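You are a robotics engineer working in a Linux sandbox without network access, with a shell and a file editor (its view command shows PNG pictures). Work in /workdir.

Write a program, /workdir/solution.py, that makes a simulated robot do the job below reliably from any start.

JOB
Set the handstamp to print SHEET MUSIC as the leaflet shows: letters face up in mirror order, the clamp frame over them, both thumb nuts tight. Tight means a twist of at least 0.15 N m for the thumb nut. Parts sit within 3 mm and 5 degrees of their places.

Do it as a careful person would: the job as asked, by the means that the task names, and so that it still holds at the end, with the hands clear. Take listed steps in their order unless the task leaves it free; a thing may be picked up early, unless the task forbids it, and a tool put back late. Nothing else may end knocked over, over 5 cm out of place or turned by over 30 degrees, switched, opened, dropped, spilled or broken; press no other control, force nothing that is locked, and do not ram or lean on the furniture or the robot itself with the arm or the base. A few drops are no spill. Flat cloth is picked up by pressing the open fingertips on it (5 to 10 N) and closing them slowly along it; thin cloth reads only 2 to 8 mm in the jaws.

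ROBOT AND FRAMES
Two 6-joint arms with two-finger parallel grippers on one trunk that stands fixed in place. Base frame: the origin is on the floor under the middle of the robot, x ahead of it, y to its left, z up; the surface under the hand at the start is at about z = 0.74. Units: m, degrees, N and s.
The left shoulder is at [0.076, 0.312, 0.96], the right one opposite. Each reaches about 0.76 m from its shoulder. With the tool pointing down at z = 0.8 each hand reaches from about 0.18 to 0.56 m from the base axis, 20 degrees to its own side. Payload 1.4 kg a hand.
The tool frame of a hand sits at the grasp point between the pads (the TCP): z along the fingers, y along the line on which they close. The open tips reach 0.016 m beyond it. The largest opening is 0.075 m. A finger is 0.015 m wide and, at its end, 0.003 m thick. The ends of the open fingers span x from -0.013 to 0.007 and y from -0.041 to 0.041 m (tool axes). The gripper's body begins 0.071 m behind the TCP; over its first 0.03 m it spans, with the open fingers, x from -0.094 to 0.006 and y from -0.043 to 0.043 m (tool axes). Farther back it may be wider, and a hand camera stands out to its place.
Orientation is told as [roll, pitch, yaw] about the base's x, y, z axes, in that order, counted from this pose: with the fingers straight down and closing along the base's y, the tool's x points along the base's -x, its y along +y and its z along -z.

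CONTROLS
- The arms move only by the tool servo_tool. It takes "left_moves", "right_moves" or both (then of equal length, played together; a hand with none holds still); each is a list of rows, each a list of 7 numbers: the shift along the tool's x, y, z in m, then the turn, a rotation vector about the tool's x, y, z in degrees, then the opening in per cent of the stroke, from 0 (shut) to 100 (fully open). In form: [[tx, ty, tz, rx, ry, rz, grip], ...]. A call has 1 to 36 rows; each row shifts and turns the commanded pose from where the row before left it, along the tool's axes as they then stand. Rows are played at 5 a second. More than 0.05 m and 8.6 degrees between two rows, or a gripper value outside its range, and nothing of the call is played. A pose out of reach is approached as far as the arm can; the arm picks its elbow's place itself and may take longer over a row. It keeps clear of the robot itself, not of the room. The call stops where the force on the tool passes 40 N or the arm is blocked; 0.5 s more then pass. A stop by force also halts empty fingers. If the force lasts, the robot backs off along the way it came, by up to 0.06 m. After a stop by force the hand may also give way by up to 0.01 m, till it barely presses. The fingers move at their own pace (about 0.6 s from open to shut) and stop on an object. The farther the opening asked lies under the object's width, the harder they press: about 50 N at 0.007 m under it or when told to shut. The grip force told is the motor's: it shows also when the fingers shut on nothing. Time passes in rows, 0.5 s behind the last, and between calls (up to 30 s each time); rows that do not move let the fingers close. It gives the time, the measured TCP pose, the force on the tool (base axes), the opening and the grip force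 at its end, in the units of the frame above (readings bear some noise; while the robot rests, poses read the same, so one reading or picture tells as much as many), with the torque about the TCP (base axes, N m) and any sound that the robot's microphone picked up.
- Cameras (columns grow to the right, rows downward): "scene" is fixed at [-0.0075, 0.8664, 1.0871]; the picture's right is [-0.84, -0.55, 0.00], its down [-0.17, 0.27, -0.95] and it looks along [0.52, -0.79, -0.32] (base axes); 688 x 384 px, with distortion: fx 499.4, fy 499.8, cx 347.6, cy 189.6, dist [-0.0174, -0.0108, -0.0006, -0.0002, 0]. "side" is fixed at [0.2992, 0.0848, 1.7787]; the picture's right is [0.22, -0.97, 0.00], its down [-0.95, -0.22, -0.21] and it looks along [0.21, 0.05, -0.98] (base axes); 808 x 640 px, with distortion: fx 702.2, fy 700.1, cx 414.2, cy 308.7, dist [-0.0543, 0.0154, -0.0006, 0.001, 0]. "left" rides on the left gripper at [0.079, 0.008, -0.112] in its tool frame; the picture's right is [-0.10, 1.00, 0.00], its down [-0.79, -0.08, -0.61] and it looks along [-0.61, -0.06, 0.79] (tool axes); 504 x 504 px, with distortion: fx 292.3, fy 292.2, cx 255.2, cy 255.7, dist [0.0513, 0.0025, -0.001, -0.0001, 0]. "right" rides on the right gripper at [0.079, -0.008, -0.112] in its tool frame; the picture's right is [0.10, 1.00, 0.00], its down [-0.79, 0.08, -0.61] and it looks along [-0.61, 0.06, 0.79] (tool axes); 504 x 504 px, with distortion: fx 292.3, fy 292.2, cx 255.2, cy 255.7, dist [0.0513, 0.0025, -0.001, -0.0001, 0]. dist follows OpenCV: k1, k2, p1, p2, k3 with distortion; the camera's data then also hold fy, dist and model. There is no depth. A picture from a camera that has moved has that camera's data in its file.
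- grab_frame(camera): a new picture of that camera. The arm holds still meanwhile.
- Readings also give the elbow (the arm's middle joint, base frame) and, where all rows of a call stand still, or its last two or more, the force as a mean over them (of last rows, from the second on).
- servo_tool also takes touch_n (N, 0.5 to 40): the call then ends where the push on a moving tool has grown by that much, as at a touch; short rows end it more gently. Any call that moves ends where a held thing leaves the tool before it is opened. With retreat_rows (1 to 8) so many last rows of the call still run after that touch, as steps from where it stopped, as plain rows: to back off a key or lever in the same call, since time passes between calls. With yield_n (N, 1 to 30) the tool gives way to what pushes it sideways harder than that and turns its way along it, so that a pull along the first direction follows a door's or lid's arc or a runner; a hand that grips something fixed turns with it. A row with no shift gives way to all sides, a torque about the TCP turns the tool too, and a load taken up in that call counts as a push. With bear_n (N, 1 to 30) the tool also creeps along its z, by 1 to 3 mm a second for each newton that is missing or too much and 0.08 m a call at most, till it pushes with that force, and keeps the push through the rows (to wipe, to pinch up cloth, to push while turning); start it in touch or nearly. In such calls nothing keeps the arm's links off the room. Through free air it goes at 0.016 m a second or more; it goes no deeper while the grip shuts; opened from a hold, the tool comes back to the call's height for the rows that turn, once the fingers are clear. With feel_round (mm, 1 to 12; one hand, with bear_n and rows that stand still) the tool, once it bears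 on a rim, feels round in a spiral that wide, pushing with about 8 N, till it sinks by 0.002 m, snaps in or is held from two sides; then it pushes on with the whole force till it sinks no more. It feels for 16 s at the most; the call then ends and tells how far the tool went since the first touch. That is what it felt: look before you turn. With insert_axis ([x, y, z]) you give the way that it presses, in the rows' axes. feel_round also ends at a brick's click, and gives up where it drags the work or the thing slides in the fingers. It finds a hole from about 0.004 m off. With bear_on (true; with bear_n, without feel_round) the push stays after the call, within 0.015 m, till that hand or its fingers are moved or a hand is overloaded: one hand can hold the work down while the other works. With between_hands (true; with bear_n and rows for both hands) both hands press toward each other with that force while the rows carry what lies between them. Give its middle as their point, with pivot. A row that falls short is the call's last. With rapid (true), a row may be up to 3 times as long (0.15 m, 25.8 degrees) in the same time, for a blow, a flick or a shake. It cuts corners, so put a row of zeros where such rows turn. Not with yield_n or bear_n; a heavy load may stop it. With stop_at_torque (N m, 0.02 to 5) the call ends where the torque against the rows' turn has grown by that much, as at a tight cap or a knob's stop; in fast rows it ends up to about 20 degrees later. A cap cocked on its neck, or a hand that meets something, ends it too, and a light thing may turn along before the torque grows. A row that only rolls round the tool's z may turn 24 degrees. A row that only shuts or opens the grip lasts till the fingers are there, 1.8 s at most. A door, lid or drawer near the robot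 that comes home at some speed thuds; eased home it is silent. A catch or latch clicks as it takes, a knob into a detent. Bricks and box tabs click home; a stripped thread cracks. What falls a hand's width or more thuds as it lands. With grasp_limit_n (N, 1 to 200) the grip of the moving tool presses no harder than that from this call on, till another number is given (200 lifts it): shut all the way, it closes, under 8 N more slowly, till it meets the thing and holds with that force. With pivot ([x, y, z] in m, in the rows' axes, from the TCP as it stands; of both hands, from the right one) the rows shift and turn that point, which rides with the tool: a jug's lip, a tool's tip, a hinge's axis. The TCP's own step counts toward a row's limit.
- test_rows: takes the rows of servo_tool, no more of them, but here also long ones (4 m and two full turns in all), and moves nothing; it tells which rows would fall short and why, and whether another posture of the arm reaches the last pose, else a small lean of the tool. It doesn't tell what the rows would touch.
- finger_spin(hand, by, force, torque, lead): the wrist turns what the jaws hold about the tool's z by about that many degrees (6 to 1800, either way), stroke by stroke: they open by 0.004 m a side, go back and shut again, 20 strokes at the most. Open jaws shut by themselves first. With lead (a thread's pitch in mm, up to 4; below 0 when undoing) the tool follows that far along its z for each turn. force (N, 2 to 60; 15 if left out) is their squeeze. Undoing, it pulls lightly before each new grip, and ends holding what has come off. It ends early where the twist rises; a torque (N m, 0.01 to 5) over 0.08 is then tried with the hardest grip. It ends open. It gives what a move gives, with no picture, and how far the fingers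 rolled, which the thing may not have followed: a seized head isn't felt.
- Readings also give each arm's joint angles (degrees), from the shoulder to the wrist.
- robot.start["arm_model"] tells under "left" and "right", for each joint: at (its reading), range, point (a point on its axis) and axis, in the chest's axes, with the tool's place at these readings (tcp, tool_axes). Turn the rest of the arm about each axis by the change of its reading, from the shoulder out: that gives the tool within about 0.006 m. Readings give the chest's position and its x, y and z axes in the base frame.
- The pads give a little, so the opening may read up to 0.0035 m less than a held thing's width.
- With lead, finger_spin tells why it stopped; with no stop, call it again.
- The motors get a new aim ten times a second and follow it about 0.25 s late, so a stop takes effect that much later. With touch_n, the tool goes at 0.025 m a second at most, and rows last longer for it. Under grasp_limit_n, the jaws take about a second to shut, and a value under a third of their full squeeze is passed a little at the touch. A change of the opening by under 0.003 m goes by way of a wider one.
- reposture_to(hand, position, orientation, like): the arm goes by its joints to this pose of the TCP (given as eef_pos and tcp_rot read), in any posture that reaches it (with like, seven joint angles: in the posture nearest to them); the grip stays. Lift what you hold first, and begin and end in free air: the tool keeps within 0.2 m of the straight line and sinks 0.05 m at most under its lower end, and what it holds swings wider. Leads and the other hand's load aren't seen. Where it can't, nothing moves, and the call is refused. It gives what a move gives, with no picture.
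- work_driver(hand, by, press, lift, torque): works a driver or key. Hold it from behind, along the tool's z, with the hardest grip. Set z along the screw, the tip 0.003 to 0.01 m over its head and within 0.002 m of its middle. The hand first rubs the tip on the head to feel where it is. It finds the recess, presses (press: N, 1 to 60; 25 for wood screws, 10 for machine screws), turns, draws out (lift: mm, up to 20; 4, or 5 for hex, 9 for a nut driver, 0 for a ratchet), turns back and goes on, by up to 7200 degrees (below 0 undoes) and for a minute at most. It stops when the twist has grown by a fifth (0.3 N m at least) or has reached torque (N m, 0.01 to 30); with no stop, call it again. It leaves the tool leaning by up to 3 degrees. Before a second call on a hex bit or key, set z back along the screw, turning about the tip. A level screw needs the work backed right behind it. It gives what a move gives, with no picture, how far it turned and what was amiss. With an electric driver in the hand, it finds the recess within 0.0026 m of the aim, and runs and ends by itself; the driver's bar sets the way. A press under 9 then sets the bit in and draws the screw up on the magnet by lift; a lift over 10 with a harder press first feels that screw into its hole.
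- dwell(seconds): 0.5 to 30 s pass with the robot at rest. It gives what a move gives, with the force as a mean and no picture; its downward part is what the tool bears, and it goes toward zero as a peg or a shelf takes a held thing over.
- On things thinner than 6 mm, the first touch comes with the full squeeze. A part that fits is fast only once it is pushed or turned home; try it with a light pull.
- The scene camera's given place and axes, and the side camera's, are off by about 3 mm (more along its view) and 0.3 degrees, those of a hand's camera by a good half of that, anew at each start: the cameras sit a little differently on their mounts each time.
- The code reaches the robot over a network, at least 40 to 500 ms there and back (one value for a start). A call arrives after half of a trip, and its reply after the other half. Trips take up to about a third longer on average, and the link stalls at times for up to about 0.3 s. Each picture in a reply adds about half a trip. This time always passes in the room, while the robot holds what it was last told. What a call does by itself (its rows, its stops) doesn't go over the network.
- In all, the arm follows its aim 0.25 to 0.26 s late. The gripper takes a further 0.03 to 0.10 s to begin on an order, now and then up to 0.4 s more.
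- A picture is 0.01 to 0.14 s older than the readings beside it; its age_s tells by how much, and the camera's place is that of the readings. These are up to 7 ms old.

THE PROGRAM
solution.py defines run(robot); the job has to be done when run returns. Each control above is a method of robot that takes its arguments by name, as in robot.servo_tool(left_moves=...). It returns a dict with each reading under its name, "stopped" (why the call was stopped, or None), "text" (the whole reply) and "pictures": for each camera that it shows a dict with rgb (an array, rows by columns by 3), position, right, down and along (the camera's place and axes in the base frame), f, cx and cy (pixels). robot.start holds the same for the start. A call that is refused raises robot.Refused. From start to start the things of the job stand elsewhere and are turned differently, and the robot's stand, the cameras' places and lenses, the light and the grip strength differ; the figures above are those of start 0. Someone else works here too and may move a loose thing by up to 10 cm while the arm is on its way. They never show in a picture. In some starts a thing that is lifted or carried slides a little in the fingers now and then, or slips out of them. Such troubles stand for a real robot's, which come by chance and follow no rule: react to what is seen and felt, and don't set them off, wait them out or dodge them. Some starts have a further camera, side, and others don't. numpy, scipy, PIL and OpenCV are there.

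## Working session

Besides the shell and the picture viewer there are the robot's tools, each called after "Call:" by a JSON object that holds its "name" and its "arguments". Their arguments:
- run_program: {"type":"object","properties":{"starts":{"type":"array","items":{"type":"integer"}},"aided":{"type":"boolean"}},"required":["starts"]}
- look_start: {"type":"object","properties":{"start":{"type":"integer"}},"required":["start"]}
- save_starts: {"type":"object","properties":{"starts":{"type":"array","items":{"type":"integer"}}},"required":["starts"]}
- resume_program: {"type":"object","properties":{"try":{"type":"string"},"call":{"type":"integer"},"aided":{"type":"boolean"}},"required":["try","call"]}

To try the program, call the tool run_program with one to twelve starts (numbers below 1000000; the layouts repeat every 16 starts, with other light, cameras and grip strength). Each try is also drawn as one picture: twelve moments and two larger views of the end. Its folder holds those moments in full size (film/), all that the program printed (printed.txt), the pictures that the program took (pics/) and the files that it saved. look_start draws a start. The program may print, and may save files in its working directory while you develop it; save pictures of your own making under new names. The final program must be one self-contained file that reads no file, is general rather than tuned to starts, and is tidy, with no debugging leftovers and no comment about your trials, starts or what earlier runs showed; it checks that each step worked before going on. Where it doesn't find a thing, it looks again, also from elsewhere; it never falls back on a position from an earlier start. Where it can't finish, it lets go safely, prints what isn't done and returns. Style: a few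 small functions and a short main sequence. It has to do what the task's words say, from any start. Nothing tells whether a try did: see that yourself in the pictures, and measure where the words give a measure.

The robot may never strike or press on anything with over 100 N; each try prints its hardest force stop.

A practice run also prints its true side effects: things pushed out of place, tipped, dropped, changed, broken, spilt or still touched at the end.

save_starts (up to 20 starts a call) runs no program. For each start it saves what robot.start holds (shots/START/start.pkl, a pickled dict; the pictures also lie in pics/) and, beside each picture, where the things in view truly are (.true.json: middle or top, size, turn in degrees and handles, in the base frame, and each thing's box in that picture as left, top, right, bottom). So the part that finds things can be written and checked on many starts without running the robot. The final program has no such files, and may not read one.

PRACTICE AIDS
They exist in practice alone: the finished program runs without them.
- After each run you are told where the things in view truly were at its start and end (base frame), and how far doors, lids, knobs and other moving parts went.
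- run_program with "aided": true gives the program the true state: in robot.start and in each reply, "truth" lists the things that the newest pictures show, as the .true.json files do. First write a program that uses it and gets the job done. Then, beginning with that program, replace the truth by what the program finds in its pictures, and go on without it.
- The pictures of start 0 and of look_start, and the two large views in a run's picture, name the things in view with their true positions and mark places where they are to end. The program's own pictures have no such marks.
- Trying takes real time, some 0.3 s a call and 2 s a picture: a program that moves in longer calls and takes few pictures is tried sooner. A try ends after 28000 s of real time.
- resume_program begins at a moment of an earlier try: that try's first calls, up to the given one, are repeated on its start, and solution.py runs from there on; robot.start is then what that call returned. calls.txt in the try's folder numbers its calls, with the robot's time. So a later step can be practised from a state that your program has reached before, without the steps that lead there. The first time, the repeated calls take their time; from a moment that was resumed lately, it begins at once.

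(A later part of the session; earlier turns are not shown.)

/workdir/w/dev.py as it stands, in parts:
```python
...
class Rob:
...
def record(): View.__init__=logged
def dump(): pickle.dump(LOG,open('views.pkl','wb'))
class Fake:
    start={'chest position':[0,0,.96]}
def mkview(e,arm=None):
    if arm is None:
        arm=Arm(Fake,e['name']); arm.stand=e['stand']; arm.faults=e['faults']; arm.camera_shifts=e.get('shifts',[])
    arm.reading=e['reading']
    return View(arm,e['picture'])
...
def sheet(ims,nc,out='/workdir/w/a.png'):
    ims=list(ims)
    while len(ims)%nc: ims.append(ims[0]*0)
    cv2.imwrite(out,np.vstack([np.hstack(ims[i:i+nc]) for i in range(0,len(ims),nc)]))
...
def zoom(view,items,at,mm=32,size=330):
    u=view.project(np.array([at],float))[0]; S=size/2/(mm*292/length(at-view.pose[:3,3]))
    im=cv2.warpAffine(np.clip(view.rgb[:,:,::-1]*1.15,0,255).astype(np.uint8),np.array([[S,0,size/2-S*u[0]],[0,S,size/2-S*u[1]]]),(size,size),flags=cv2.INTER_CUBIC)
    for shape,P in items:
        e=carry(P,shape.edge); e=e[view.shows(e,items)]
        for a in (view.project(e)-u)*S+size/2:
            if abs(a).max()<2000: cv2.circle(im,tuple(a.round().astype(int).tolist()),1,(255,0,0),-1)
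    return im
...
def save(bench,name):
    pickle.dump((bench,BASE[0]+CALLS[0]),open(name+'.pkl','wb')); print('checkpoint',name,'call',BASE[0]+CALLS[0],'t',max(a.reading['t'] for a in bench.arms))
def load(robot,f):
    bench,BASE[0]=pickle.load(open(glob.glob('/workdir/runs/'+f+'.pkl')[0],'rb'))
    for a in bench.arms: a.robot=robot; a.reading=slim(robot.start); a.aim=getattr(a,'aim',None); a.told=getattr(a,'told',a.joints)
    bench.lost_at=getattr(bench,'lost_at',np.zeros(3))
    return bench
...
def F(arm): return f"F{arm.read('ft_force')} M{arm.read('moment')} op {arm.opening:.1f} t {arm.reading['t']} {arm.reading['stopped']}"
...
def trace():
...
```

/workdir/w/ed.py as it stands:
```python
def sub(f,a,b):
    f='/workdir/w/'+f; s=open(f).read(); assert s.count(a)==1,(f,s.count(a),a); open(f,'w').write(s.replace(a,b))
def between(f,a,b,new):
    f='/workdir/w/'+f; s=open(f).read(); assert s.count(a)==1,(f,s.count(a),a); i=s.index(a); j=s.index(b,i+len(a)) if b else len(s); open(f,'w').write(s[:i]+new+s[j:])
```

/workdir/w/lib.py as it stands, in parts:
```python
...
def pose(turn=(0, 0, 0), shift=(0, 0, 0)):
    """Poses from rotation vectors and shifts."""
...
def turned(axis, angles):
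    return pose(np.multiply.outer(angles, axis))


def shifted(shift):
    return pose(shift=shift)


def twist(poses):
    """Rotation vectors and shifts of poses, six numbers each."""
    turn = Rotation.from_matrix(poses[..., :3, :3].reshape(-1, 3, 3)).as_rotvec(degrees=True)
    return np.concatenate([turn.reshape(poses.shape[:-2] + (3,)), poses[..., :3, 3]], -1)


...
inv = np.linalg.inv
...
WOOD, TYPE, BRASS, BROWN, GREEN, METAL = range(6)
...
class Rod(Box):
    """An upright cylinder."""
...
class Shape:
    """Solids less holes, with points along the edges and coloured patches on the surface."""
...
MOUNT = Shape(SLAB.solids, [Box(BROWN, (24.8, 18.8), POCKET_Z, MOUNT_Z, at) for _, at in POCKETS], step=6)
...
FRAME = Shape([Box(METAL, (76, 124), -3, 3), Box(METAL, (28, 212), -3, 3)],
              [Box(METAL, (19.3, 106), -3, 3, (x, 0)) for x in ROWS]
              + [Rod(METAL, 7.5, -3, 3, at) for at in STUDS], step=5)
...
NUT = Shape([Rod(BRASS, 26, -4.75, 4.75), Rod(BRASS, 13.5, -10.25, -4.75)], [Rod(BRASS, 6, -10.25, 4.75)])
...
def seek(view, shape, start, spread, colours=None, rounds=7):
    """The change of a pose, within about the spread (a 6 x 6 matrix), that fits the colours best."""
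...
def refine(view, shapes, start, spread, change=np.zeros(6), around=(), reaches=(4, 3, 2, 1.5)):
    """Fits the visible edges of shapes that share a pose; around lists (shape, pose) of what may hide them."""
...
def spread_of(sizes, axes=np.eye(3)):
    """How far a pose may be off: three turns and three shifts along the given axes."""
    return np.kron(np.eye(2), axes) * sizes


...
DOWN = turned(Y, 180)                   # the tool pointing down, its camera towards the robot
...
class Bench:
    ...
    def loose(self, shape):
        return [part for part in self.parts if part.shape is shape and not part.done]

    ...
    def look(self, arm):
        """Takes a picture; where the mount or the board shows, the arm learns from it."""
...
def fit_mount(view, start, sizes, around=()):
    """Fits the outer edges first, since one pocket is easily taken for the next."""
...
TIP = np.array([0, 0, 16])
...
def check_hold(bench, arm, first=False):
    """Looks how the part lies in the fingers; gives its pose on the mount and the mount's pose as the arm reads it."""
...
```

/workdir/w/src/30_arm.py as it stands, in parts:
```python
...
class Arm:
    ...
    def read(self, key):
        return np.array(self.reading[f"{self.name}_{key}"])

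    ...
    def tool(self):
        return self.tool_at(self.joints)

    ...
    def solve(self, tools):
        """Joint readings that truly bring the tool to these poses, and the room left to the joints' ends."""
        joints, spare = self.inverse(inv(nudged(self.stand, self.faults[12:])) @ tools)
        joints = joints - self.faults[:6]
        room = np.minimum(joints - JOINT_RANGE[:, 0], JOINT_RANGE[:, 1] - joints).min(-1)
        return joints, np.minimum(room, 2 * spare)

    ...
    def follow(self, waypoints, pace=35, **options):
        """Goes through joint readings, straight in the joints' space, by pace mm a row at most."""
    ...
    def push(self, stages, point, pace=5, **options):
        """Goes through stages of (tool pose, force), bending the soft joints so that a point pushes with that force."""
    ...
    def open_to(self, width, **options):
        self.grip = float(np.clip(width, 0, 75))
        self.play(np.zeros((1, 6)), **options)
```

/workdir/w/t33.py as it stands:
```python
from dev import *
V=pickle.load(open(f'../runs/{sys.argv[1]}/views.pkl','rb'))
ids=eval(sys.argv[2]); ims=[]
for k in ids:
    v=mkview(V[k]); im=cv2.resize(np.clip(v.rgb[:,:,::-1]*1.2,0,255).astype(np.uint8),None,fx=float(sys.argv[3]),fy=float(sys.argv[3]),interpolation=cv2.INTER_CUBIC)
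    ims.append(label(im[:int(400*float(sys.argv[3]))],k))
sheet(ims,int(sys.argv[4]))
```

View /workdir/w/a.png

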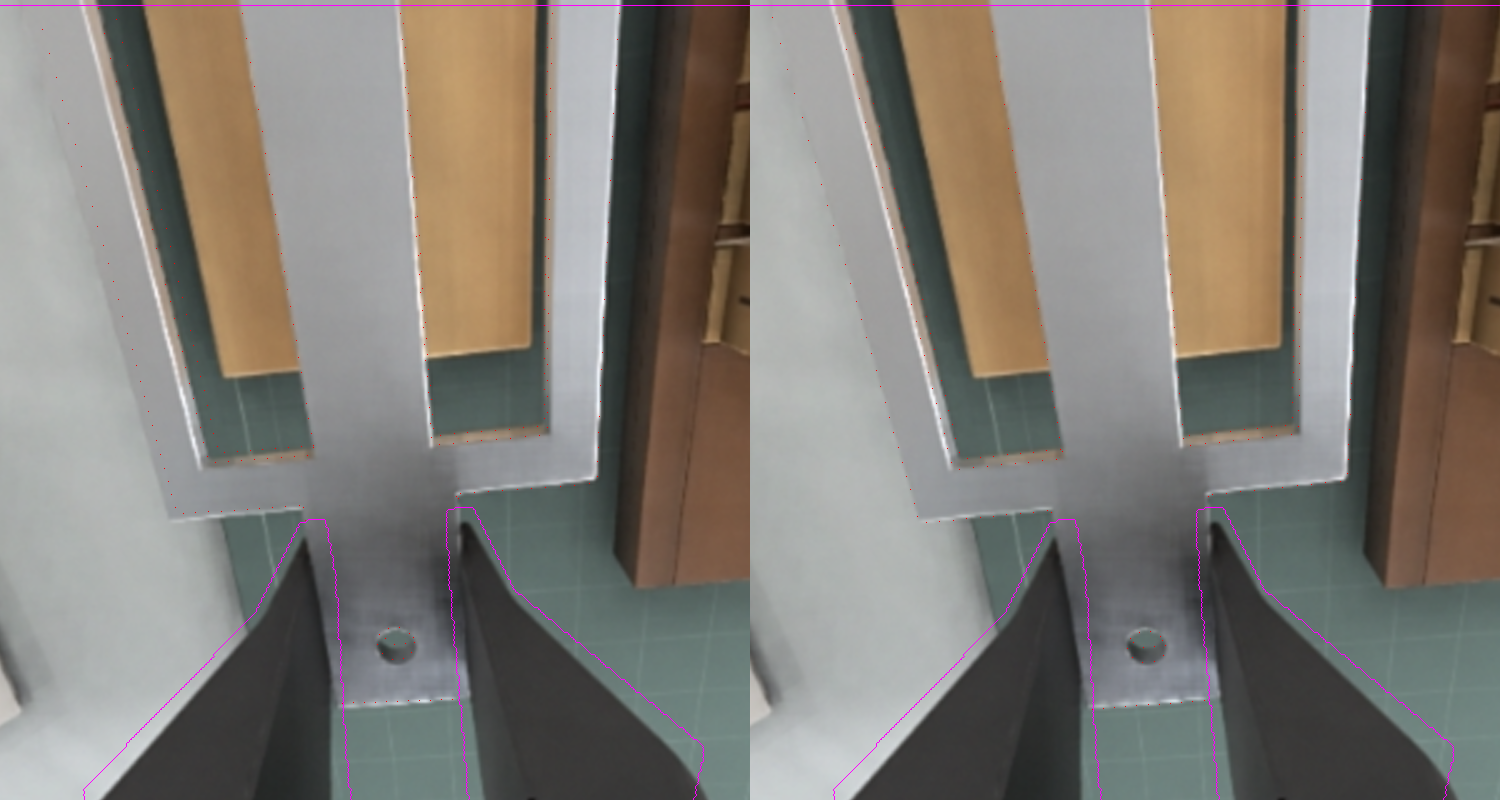

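```bash
cd /workdir/w; python3 - <<'E'
from ed import *
sub('dev.py',"start={'chest position':[0,0,.96]}","start={'chest position':[0,0,.96],**{n+k:v for n in ('left','right') for k,v in (('_eef_pos',[.3,0,1.]),('_tcp_rot',[0,0,0.]))}}")
E
OMP_NUM_THREADS=1 python3 t33.py 024_start0 "[0,2,3,4]" 1.5 2
```

```text
(no output)
```

View /workdir/w/a.png

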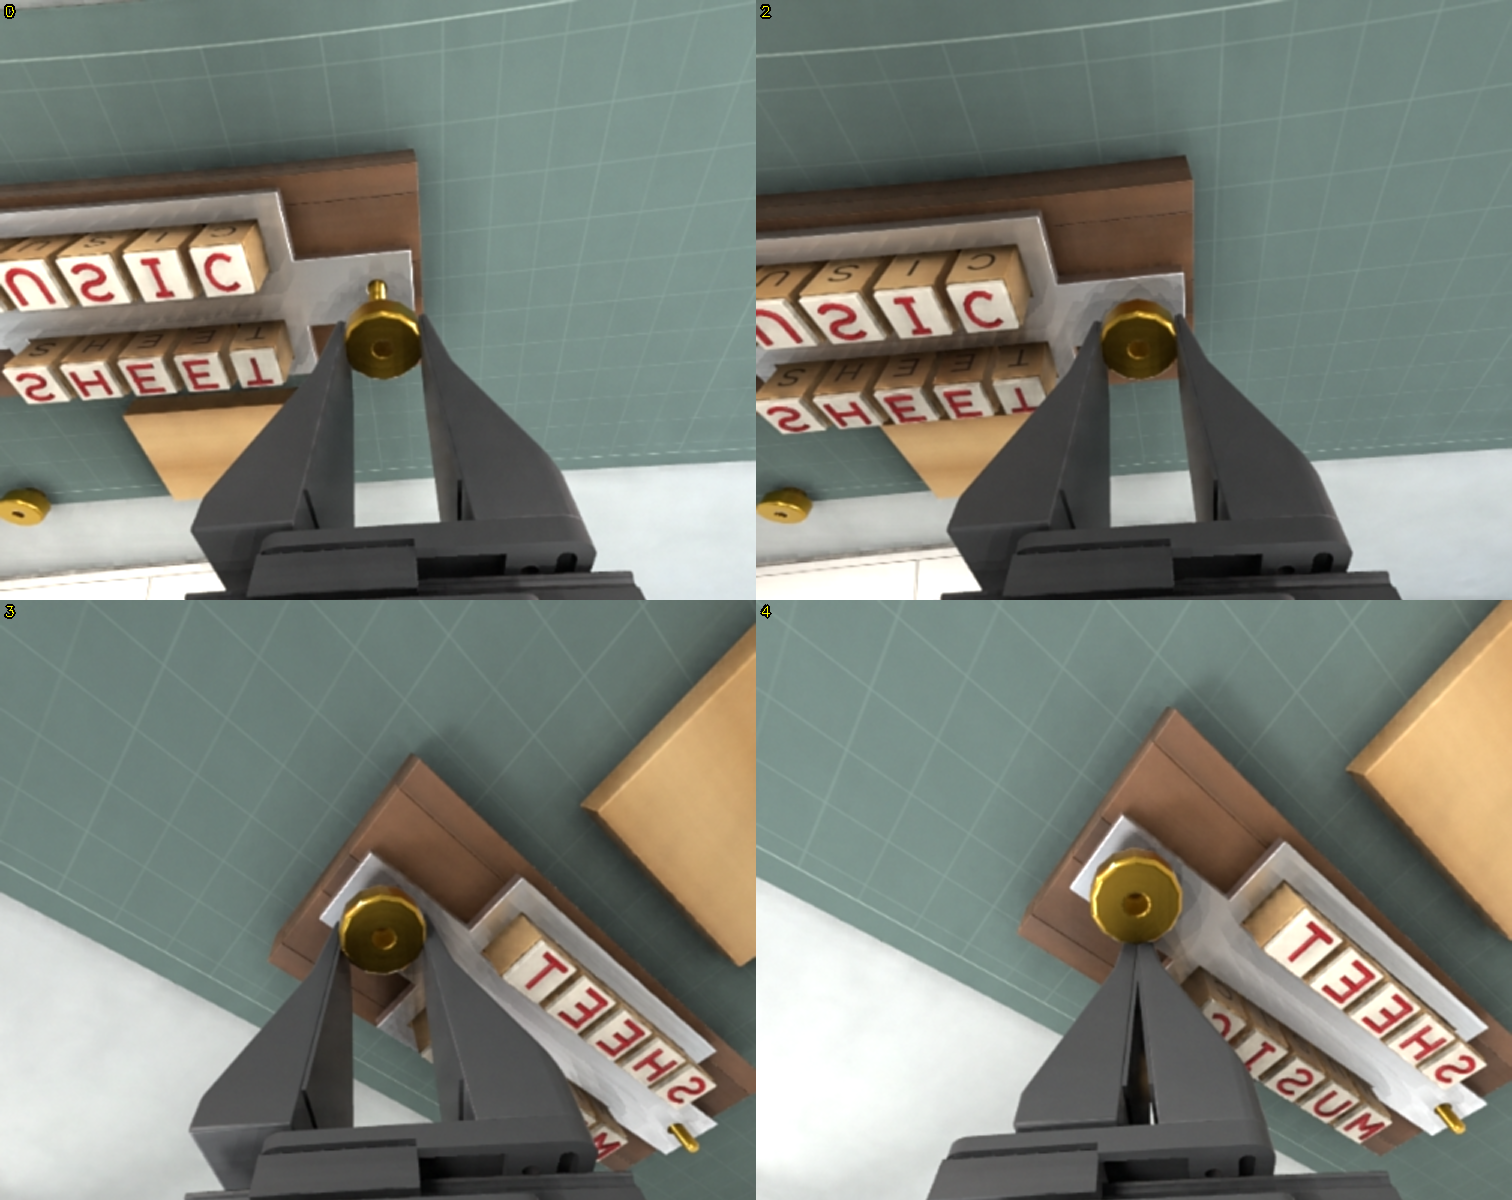

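```bash
cd /workdir; for d in runs/022_start* runs/023_start0 runs/024_start0; do echo $d $(stat -c '%w' $d | cut -c12-19) $(stat -c '%y' $d/printed.txt $d/calls.txt $d/film.png| cut -c12-19); done; nproc; free -g | head -2
cat > solution.py <<'E'
import sys; sys.path.insert(0,'/workdir/w')
from dev import *
def run(robot):
    robot=Rob(robot); record(); trace()
    b=load(robot,'024_start0/onstud'); arm=b.arms[0]
    try:
        hand=arm.in_hand.copy(); hand[:3,:3]=inv(DOWN)[:3,:3]
        axis=(arm.tool@hand)[:3,3]; print(axis)
        at=lambda yaw,z: shifted((*axis[:2],z))@turned(Z,yaw)@inv(hand)
        z=axis[2]; yaw0=0
        for k in range(22):
            t0=time.time()
            stop=arm.push([(at(y,z),(0,0,-1.5)) for y in np.linspace(yaw0,-80,int((yaw0+80)/20)+1)],TIP,20,stop_at_torque=0.2,grasp_limit_n=15)
            P=arm.tool@hand; e=twist(shifted(-axis)@P)
            print(k,'turn',e,F(arm),arm.read('grasp_force'))
            z=P[2,3]
            if stop: break
            if k%4==3: print('      seen',twist(check_hold(b,arm)[0])[3:])
            arm.follow([arm.solve(at(-80,z))[0]])
            arm.open_to(42); yaw0=80
            arm.follow(arm.solve(np.array([at(y,z) for y in np.arange(-60,81,20)]))[0]); e=twist(shifted(-axis)@arm.tool@hand)
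            arm.open_to(0); print('   back',e,'%.0fs'%(time.time()-t0))
        save(b,'turned'); b.look(arm)
    finally: dump()
E
```

```text
runs/022_start0 23:45:04 23:46:14 00:00:00 00:00:00
runs/022_start1 23:45:01 23:46:18 00:00:00 00:00:00
runs/022_start6 23:45:04 23:46:10 00:00:00 00:00:00
runs/023_start0 23:47:17 23:48:28 00:00:00 00:00:00
runs/024_start0 23:49:47 23:52:12 00:00:00 00:00:00
2
               total        used        free      shared  buff/cache   available
Mem:               3           0           3           0           0           3
```

Call:
{"name": "resume_program", "arguments": {"try": "runs/024_start0", "call": 399}}

```text
start 0: the program crashed; ended at 835 s after 16 calls; force stops 0; side effects: stamp mount is still touched; picture: runs/025_start0/film.png
truly, at the start (base frame, m): letter s block middle [0.512, -0.151, 0.765], turned 113.0 degrees; letter h block middle [0.585, 0.402, 0.765], turned 119.0 degrees; letter e block middle [0.575, -0.025, 0.765], turned 79.0 degrees; letter e block middle [0.519, 0.431, 0.765], turned -180.0 degrees; letter t block middle [0.31, 0.15, 0.758], turned 62.0 degrees; letter m block middle [0.348, 0.508, 0.749], turned 7.0 degrees; letter u block middle [0.552, -0.196, 0.765], turned 3.0 degrees; letter s block middle [0.353, 0.251, 0.758], turned 176.0 degrees; letter i block middle [0.346, 0.425, 0.751], turned 83.0 degrees; letter c block middle [0.523, -0.113, 0.765], turned 100.0 degrees; clamp frame middle [0.587, 0.15, 0.764], turned -90.0 degrees; thumb nut middle [0.354, 0.047, 0.747], turned -29.0 degrees; thumb nut middle [0.623, 0.004, 0.754], turned 38.0 degrees; stamp mount middle [0.485, 0.15, 0.768], turned -90.0 degrees; stamp project board middle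 [0.515, 0.15, 0.743], turned -90.0 degrees
truly, at the end (base frame, m): letter s block middle [0.464, 0.149, 0.779], turned -90.0 degrees; letter h block middle [0.504, 0.127, 0.779], turned 90.0 degrees; letter e block middle [0.504, 0.17, 0.779], turned -90.0 degrees; letter e block middle [0.504, 0.149, 0.779], turned -90.0 degrees; letter t block middle [0.504, 0.192, 0.779], turned -90.0 degrees; letter m block middle [0.464, 0.105, 0.779], turned -90.0 degrees; letter u block middle [0.464, 0.127, 0.779], turned -90.0 degrees; letter s block middle [0.504, 0.106, 0.779], turned 90.0 degrees; letter i block middle [0.464, 0.17, 0.779], turned 90.0 degrees; letter c block middle [0.464, 0.191, 0.779], turned -90.0 degrees; clamp frame middle [0.483, 0.149, 0.774], turned -90.0 degrees; thumb nut middle [0.418, 0.336, 0.759], turned 140.0 degrees; thumb nut middle [0.623, 0.004, 0.754], turned 38.0 degrees; stamp mount middle [0.484, 0.149, 0.768], turned -90.0 degrees; stamp project board middle [0.515, 0.15, 0.743], turned -90.0 degrees; frame rest middle [0.587, 0.15, 0.754], turned -90.0 degrees
truly, parts that move: closet door slides from 0 (shut) to 880 (open) mm: 880 at the start, 880 to 880 on the way, 880 at the end
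[-1.66 88.63 46.82]
0 turn [  0.15   0.22 -79.49  -0.54  -0.15  -0.09] F[1.3 0.3 1.8] M[-0.02  0.04  0.05] op 24.1 t 785.4 None 17.4
   back [ 0.28 -0.03 79.41 -0.2  -2.08 -2.82] 23s
1 turn [ -0.77   0.09 -79.8   -1.38  -0.71  -2.75] F[1.9 0.  1.1] M[ 0.1  -0.05  0.1 ] op 0.9 t 802.1 None 0.1
   back [ 0.21  0.2  79.81  0.95 -0.98 -2.54] 20s
2 turn [ -0.26   0.39 -79.8   -1.43  -1.87  -2.81] F[0.4 0.4 0.2] M[0.03 0.04 0.09] op 0.0 t 818.6 None 0.1
   back [-0.19 -0.49 79.93  2.53 -0.86 -1.88] 20s
3 turn [ -0.24   0.24 -79.8   -0.91  -1.6   -2.72] F[ 3.8 -1.6  2.1] M[ 0.04 -0.07  0.07] op 0.1 t 835.0 None 0.0
Traceback (most recent call last):
  File "solution.py", line 18, in run
    if k%4==3: print('      seen',twist(check_hold(b,arm)[0])[3:])
                                        ~~~~~~~~~~^^^^^^^
  File "/workdir/w/lib.py", line 1111, in check_hold
    raise Trouble("it slipped out of the fingers")
lib.Trouble: it slipped out of the fingers
```

```bash
cd /workdir; ls runs/025_start0/film runs/025_start0/pics | tail -20; tail -18 runs/025_start0/calls.txt
```

```text
runs/025_start0/film:
00_768s.png
01_768s.png
02_768s.png
03_810s.png
04_810s.png
05_810s.png
06_810s.png
07_810s.png
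08_810s.png
09_835s.png
10_835s.png
11_835s.png

runs/025_start0/pics:
452_left.json
452_left.png
398 781.3 s servo_tool
399 781.4 s grab_frame
400 785.4 s servo_tool
401 786.2 s servo_tool
402 787.2 s servo_tool
403 792.6 s servo_tool
404 795.7 s servo_tool
405 802.1 s servo_tool
406 803.0 s servo_tool
407 804.5 s servo_tool
408 810.0 s servo_tool
409 813.0 s servo_tool
410 818.6 s servo_tool
411 819.5 s servo_tool
412 820.5 s servo_tool
413 825.9 s servo_tool
414 829.0 s servo_tool
415 835.0 s servo_tool
```

View /workdir/runs/025_start0/film.png

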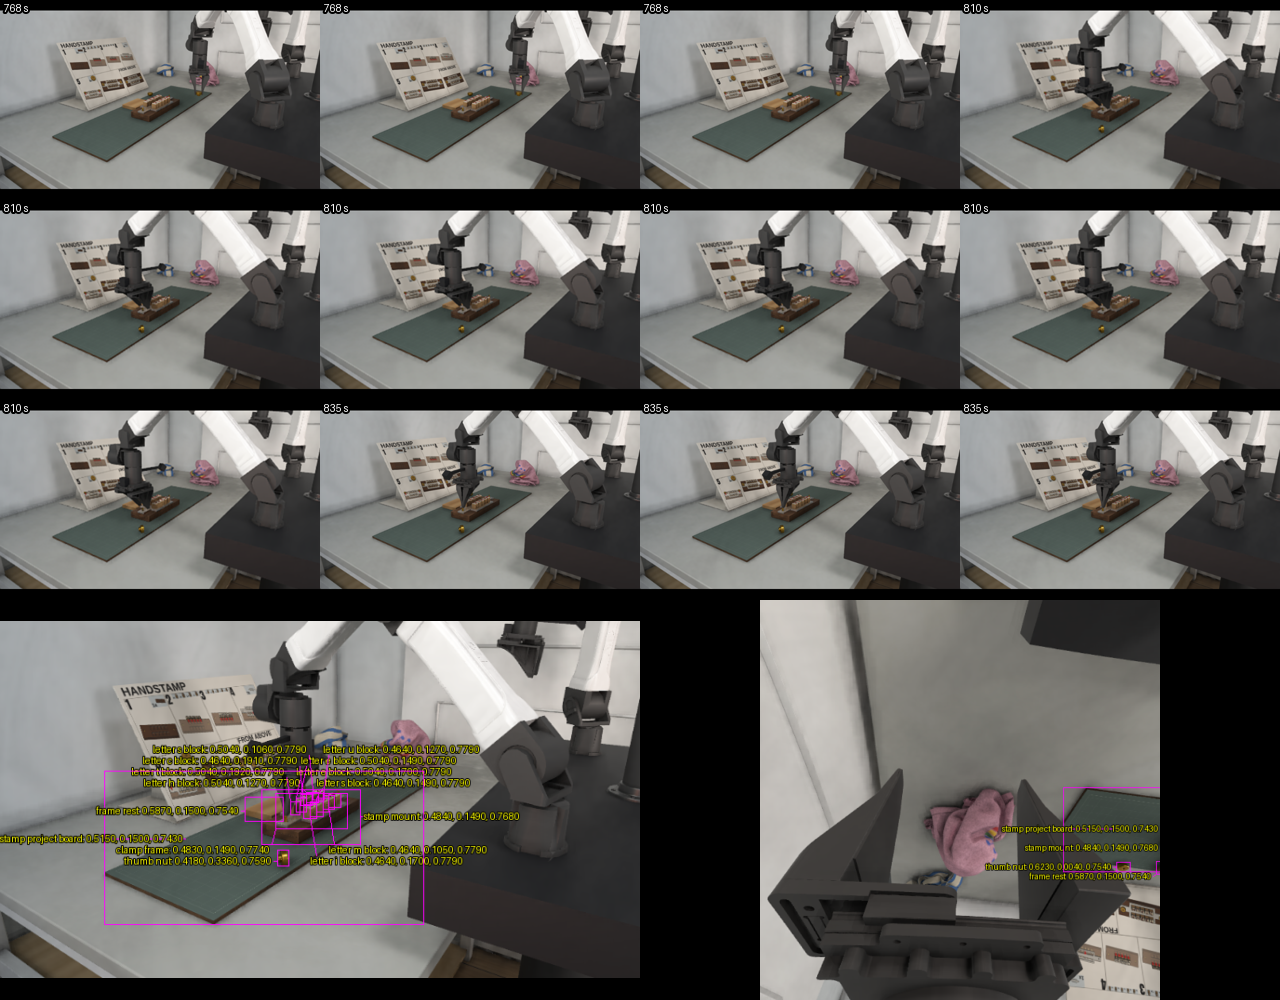

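```bash
cd /workdir; cat > solution.py <<'E'
import sys; sys.path.insert(0,'/workdir/w')
from dev import *
def run(robot):
    robot=Rob(robot); record(); trace()
    b=load(robot,'024_start0/onstud'); arm=b.arms[0]
    try:
        hand=arm.in_hand.copy(); hand[:3,:3]=inv(DOWN)[:3,:3]
        axis=(arm.tool@hand)[:3,3]; print(axis)
        at=lambda yaw,z=axis[2]: shifted((*axis[:2],z))@turned(Z,yaw)@inv(hand)
        def go(ys,f,tag):
            arm.push([(at(y),(0,0,f)) for y in ys],TIP,20); print(tag,f,twist(shifted(-axis)@arm.tool@hand),F(arm),repr(arm.reading['text'][-60:]) if 'sound' in arm.reading['text'] else '')
        go([0,0],-2,'press'); go([0,0],-5,'press'); go([0,0],-2,'press')
        go([20,40,60,80],-3,'back')
        for y in (40,0,-40,-80): go([y+20,y],-3,'fwd')
        b.look(arm)
        go([-80,-80],0,'neutral'); b.look(arm)
        go([-80,-80],2,'pull'); go([-80,-80],3,'pull'); b.look(arm)
    finally: dump()
E
```

```text
(no output)
```

Call:
{"name": "resume_program", "arguments": {"try": "runs/024_start0", "call": 399}}

```text
start 0: the program ran to its end; ended at 799 s after 14 calls; force stops 0; side effects: stamp nut is still touched; picture: runs/026_start0/film.png
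truly, at the start (base frame, m): letter s block middle [0.512, -0.151, 0.765], turned 113.0 degrees; letter h block middle [0.585, 0.402, 0.765], turned 119.0 degrees; letter e block middle [0.575, -0.025, 0.765], turned 79.0 degrees; letter e block middle [0.519, 0.431, 0.765], turned -180.0 degrees; letter t block middle [0.31, 0.15, 0.758], turned 62.0 degrees; letter m block middle [0.348, 0.508, 0.749], turned 7.0 degrees; letter u block middle [0.552, -0.196, 0.765], turned 3.0 degrees; letter s block middle [0.353, 0.251, 0.758], turned 176.0 degrees; letter i block middle [0.346, 0.425, 0.751], turned 83.0 degrees; letter c block middle [0.523, -0.113, 0.765], turned 100.0 degrees; clamp frame middle [0.587, 0.15, 0.764], turned -90.0 degrees; thumb nut middle [0.354, 0.047, 0.747], turned -29.0 degrees; thumb nut middle [0.623, 0.004, 0.754], turned 38.0 degrees; stamp mount middle [0.485, 0.15, 0.768], turned -90.0 degrees; stamp project board middle [0.515, 0.15, 0.743], turned -90.0 degrees
truly, at the end (base frame, m): letter s block middle [0.464, 0.148, 0.779], turned -90.0 degrees; letter h block middle [0.504, 0.127, 0.779], turned 90.0 degrees; letter e block middle [0.504, 0.17, 0.779], turned -90.0 degrees; letter e block middle [0.504, 0.149, 0.779], turned -90.0 degrees; letter t block middle [0.504, 0.192, 0.779], turned -90.0 degrees; letter m block middle [0.464, 0.105, 0.779], turned -90.0 degrees; letter u block middle [0.464, 0.127, 0.779], turned -90.0 degrees; letter s block middle [0.504, 0.106, 0.779], turned 90.0 degrees; letter i block middle [0.464, 0.17, 0.779], turned 90.0 degrees; letter c block middle [0.464, 0.191, 0.779], turned -90.0 degrees; clamp frame middle [0.483, 0.149, 0.774], turned -90.0 degrees; thumb nut middle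 [0.486, 0.241, 0.8], turned -45.0 degrees; thumb nut middle [0.623, 0.004, 0.754], turned 38.0 degrees; stamp mount middle [0.484, 0.148, 0.768], turned -90.0 degrees; stamp project board middle [0.515, 0.15, 0.743], turned -90.0 degrees; frame rest middle [0.587, 0.15, 0.754], turned -90.0 degrees
[-1.46 88.43 46.51]
press -2 [ 0.44 -0.14  0.    0.06 -1.02 -0.08] F[-9.7  1.3  2.6] M[-0.05 -0.07 -0.01] op 23.9 t 782.7 None 
press -5 [ 0.44 -0.14  0.    0.06 -0.22 -0.48] F[-0.4  0.7  6.6] M[0.06 0.   0.02] op 23.9 t 783.8 None 
press -2 [ 0.23 -0.05  0.1   0.33  0.31  0.7 ] F[ 1.3 -0.2  1.3] M[0.08 0.05 0.07] op 23.9 t 784.8 None 
back -3 [ 0.03 -1.02 79.72  2.92  0.76  0.06] F[ 5.8 -0.3  4.7] M[ 0.03  0.06 -0.12] op 23.9 t 787.8 None 
fwd -3 [-0.08  0.03 40.32 -0.5  -2.22  0.01] F[-1.  -0.4  3.8] M[0.11 0.01 0.09] op 23.9 t 789.7 None 
fwd -3 [-0.31  0.61  0.41 -2.25 -2.57  0.22] F[ 0.5 -0.3  4.4] M[ 0.06 -0.03  0.07] op 23.9 t 791.5 None 
fwd -3 [ -0.53   0.6  -39.51  -3.01  -0.96   0.23] F[ 3.7 -0.2  3.7] M[ 0.06 -0.04  0.06] op 23.9 t 793.4 None 
fwd -3 [ -0.09   0.8  -79.2   -2.25   0.91   0.31] F[ 7.8 -2.1  3.2] M[0.06 0.05 0.1 ] op 23.9 t 795.2 None 
neutral 0 [  0.04   0.84 -79.81  -2.11   1.34   0.61] F[-2.8  1.3 -0.3] M[ 0.03 -0.03  0.07] op 23.9 t 796.5 None 
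pull 2 [  0.3    0.65 -79.92  -1.12   0.77   1.4 ] F[-0.1  0.7 -1.3] M[ 0.03  0.07 -0.01] op 23.9 t 797.9 None 
pull 3 [  0.79   0.03 -80.     2.54  -0.67   4.31] F[ 5.9 -1.1 -1.3] M[-0.03  0.07 -0.05] op 23.9 t 799.0 None
```

```bash
cd /workdir/w; cat > t39.py <<'E'
from dev import *
ims=[]
V=pickle.load(open(f'../runs/023_start0/views.pkl','rb'))
b,_=pickle.load(open('../runs/023_start0/nutheld.pkl','rb'))
nut=b.arms[0].load; print(len(V),nut.at)
v=mkview(V[4]); ims+=[zoom(v,[],nut.at,22,400),zoom(v,[(NUT,nut.pose)],nut.at,22,400)]
v=mkview(V[5]); P=v.arm.tool@b.arms[0].in_hand; ims+=[zoom(v,[],P[:3,3],22,400),zoom(v,[(NUT,P)],P[:3,3],22,400)]
V=pickle.load(open(f'../runs/024_start0/views.pkl','rb'))
b,_=pickle.load(open('../runs/024_start0/onstud.pkl','rb'))
for k in (0,2):
    v=mkview(V[k]); P=v.arm.tool@b.arms[0].in_hand; ims+=[zoom(v,[],P[:3,3],28,400),zoom(v,[(NUT,P),(MOUNT,np.eye(4)),(FRAME,shifted(27*Z))],P[:3,3],28,400)]
V=pickle.load(open(f'../runs/018_start0/views.pkl','rb'))
v=mkview(V[1]); n2=[p for p in b.loose(NUT) if p.at[0]>0][0]; ims+=[zoom(v,[],n2.at,22,400),zoom(v,[(NUT,n2.pose)],n2.at,22,400)]
V=pickle.load(open(f'../runs/024_start0/views.pkl','rb'))
v=mkview(V[4]); P=shifted((1,91,45.75)); ims+=[zoom(v,[],P[:3,3],28,400),zoom(v,[(NUT,P),(MOUNT,np.eye(4)),(FRAME,shifted(27*Z))],P[:3,3],28,400)]
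sheet(ims,4)
E
OMP_NUM_THREADS=1 python3 t39.py
```

```text
6 [-130.71 -104.94    0.  ]
```

View /workdir/w/a.png

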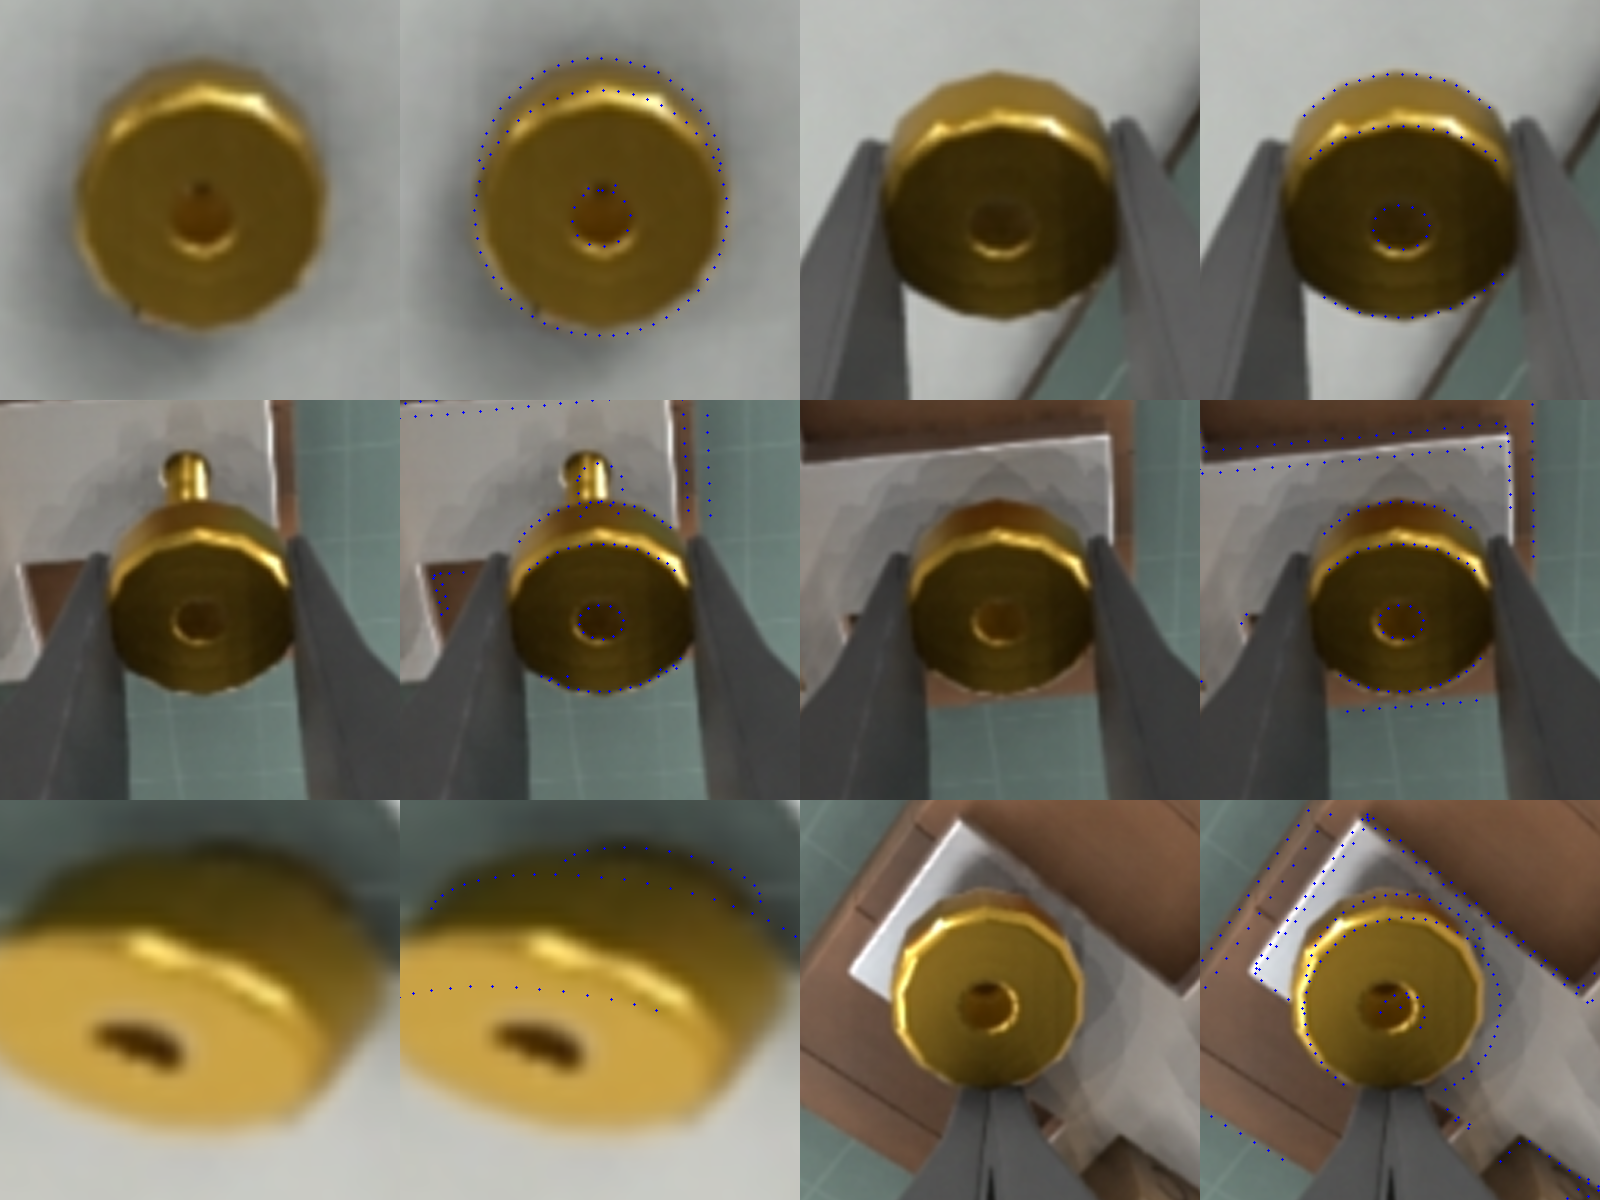

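```bash
cd /workdir/w; cat > t40.py <<'E'
from dev import *
V3=pickle.load(open(f'../runs/023_start0/views.pkl','rb')); V6=pickle.load(open(f'../runs/026_start0/views.pkl','rb')); V4=pickle.load(open(f'../runs/024_start0/views.pkl','rb'))
V8=pickle.load(open(f'../runs/018_start0/views.pkl','rb'))
cases=[]
def case(e,at,reg):
    v=mkview(e)
    if reg:
        f=fit_mount(v,np.eye(4),[.5,.5,.5,3,3,3],[(FRAME,shifted(27*Z))]); print('mount',twist(f.pose),f.support)
    cases.append((v,np.array(at,float)))
case(V3[4],(-131,-103,3.25),0); case(V3[5],(-133,-103,70.75),0); case(V6[2],(1,91,55.75),1); case(V4[4],(0,91,45.75),1); case(V8[1],(138,-146,10.25),1)
def model(D,c,t,bore=6,top=4.75):
    return Shape([Rod(BRASS,D,top-t+c,top-c),Rod(BRASS,D-2*c,top-t,top),Rod(BRASS,13.5,-10.25,top-t)],[Rod(BRASS,bore,-10.25,top)])
for D,c,t,bore in [(26,.01,9.5,6),(25.6,1,9.5,6),(25.6,1,10,6),(25.6,1,9,6),(25.6,1.3,10,6.5),(25.6,.7,9.5,6),(25.6,.7,10,6),(25.6,1,11,6),(25.3,1,10,6)]:
    S=model(D,c,t,bore); out=''
    for v,at in cases:
        sp=spread_of([.5,.5,.1,4,4,4]); st=shifted(at)
        f=max((refine(v,[S],st,sp,g,(),(3,2,1.5,1.5)) for g in [np.zeros(6),seek(v,S,st,sp)[0]]),key=lambda f:f.support)
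        out+=f' {(f.pose[:3,3]-at).round(1)} {f.support:.2f} |'
    print(D,c,t,bore,out)
S=model(25.6,1,10,6); ims=[]
for v,at in cases:
    sp=spread_of([.5,.5,.1,4,4,4]); st=shifted(at); f=refine(v,[S],st,sp,seek(v,S,st,sp)[0],(),(3,2,1.5,1.5))
    ims.append(zoom(v,[(S,f.pose)],f.pose[:3,3],19 if len(ims)<4 else 30,520))
sheet(ims,3)
E
OMP_NUM_THREADS=1 python3 t40.py
```

```text
mount [-0.04 -0.38  0.04 -0.77 -2.27  0.07] 0.606536788258355
mount [-0.06  0.22  0.    0.28  1.04 -0.47] 0.4954977788142743
mount [ 0.32 -0.34 -0.08 -0.95 -1.45 -1.58] 0.5305265363639374
26 0.01 9.5 6  [ 1.3 -3.6 -9.3] 0.71 | [ 2.5 -3.  -5.6] 0.64 | [ 0.4 -3.2 -5.9] 0.66 | [-0.8  0.  -4.3] 0.45 | [-1.4 -2.  -0.8] 0.67 |
25.6 1 9.5 6  [ 0.1 -1.1 -1.5] 0.67 | [1.  0.3 0.4] 0.74 | [-0.  -0.5 -0.6] 0.70 | [0.7 2.2 0.1] 0.71 | [-1.1 -1.7 -1.5] 0.77 |
25.6 1 10 6  [ 0.2 -1.3 -1.8] 0.68 | [ 1.2 -0.1 -0.2] 0.75 | [ 0.1 -0.9 -1.2] 0.72 | [ 0.6  2.1 -0. ] 0.72 | [-0.8 -2.2 -1.7] 0.73 |
25.6 1 9 6  [ 0.  -1.  -1.2] 0.65 | [0.9 0.5 0.9] 0.69 | [-0.1 -0.2 -0.2] 0.64 | [0.8 2.3 0.3] 0.69 | [-1.7 -1.  -1.2] 0.69 |
25.6 1.3 10 6.5  [-0.1 -0.8 -0.6] 0.61 | [1.  0.6 1.1] 0.60 | [-0.1 -0.1  0.2] 0.68 | [0.9 2.2 0.6] 0.65 | [-1.1 -1.7 -1.4] 0.74 |
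25.6 0.7 9.5 6  [ 0.3 -1.5 -3. ] 0.65 | [ 1.3 -0.4 -0.7] 0.69 | [ 0.  -1.  -1.6] 0.64 | [ 0.5  1.9 -0.7] 0.59 | [-1.1 -1.8 -1.4] 0.74 |
25.6 0.7 10 6  [ 0.5 -1.9 -3.7] 0.65 | [ 1.5 -0.8 -1.4] 0.72 | [ 0.1 -1.6 -2.4] 0.65 | [ 0.4  1.8 -0.9] 0.60 | [-1.5 -1.6 -0.8] 0.65 |
25.6 1 11 6  [ 0.4 -1.7 -2.8] 0.68 | [ 1.5 -0.7 -1.1] 0.66 | [ 0.2 -1.4 -1.9] 0.70 | [-0.2  0.7 -2. ] 0.44 | [-1.5 -1.8 -0.1] 0.57 |
25.3 1 10 6  [-0.1 -0.7 -0.4] 0.68 | [0.9 0.5 0.9] 0.75 | [-0.  -0.1  0. ] 0.72 | [1.  2.4 1. ] 0.71 | [-0.8 -2.1 -1.7] 0.76 |
```

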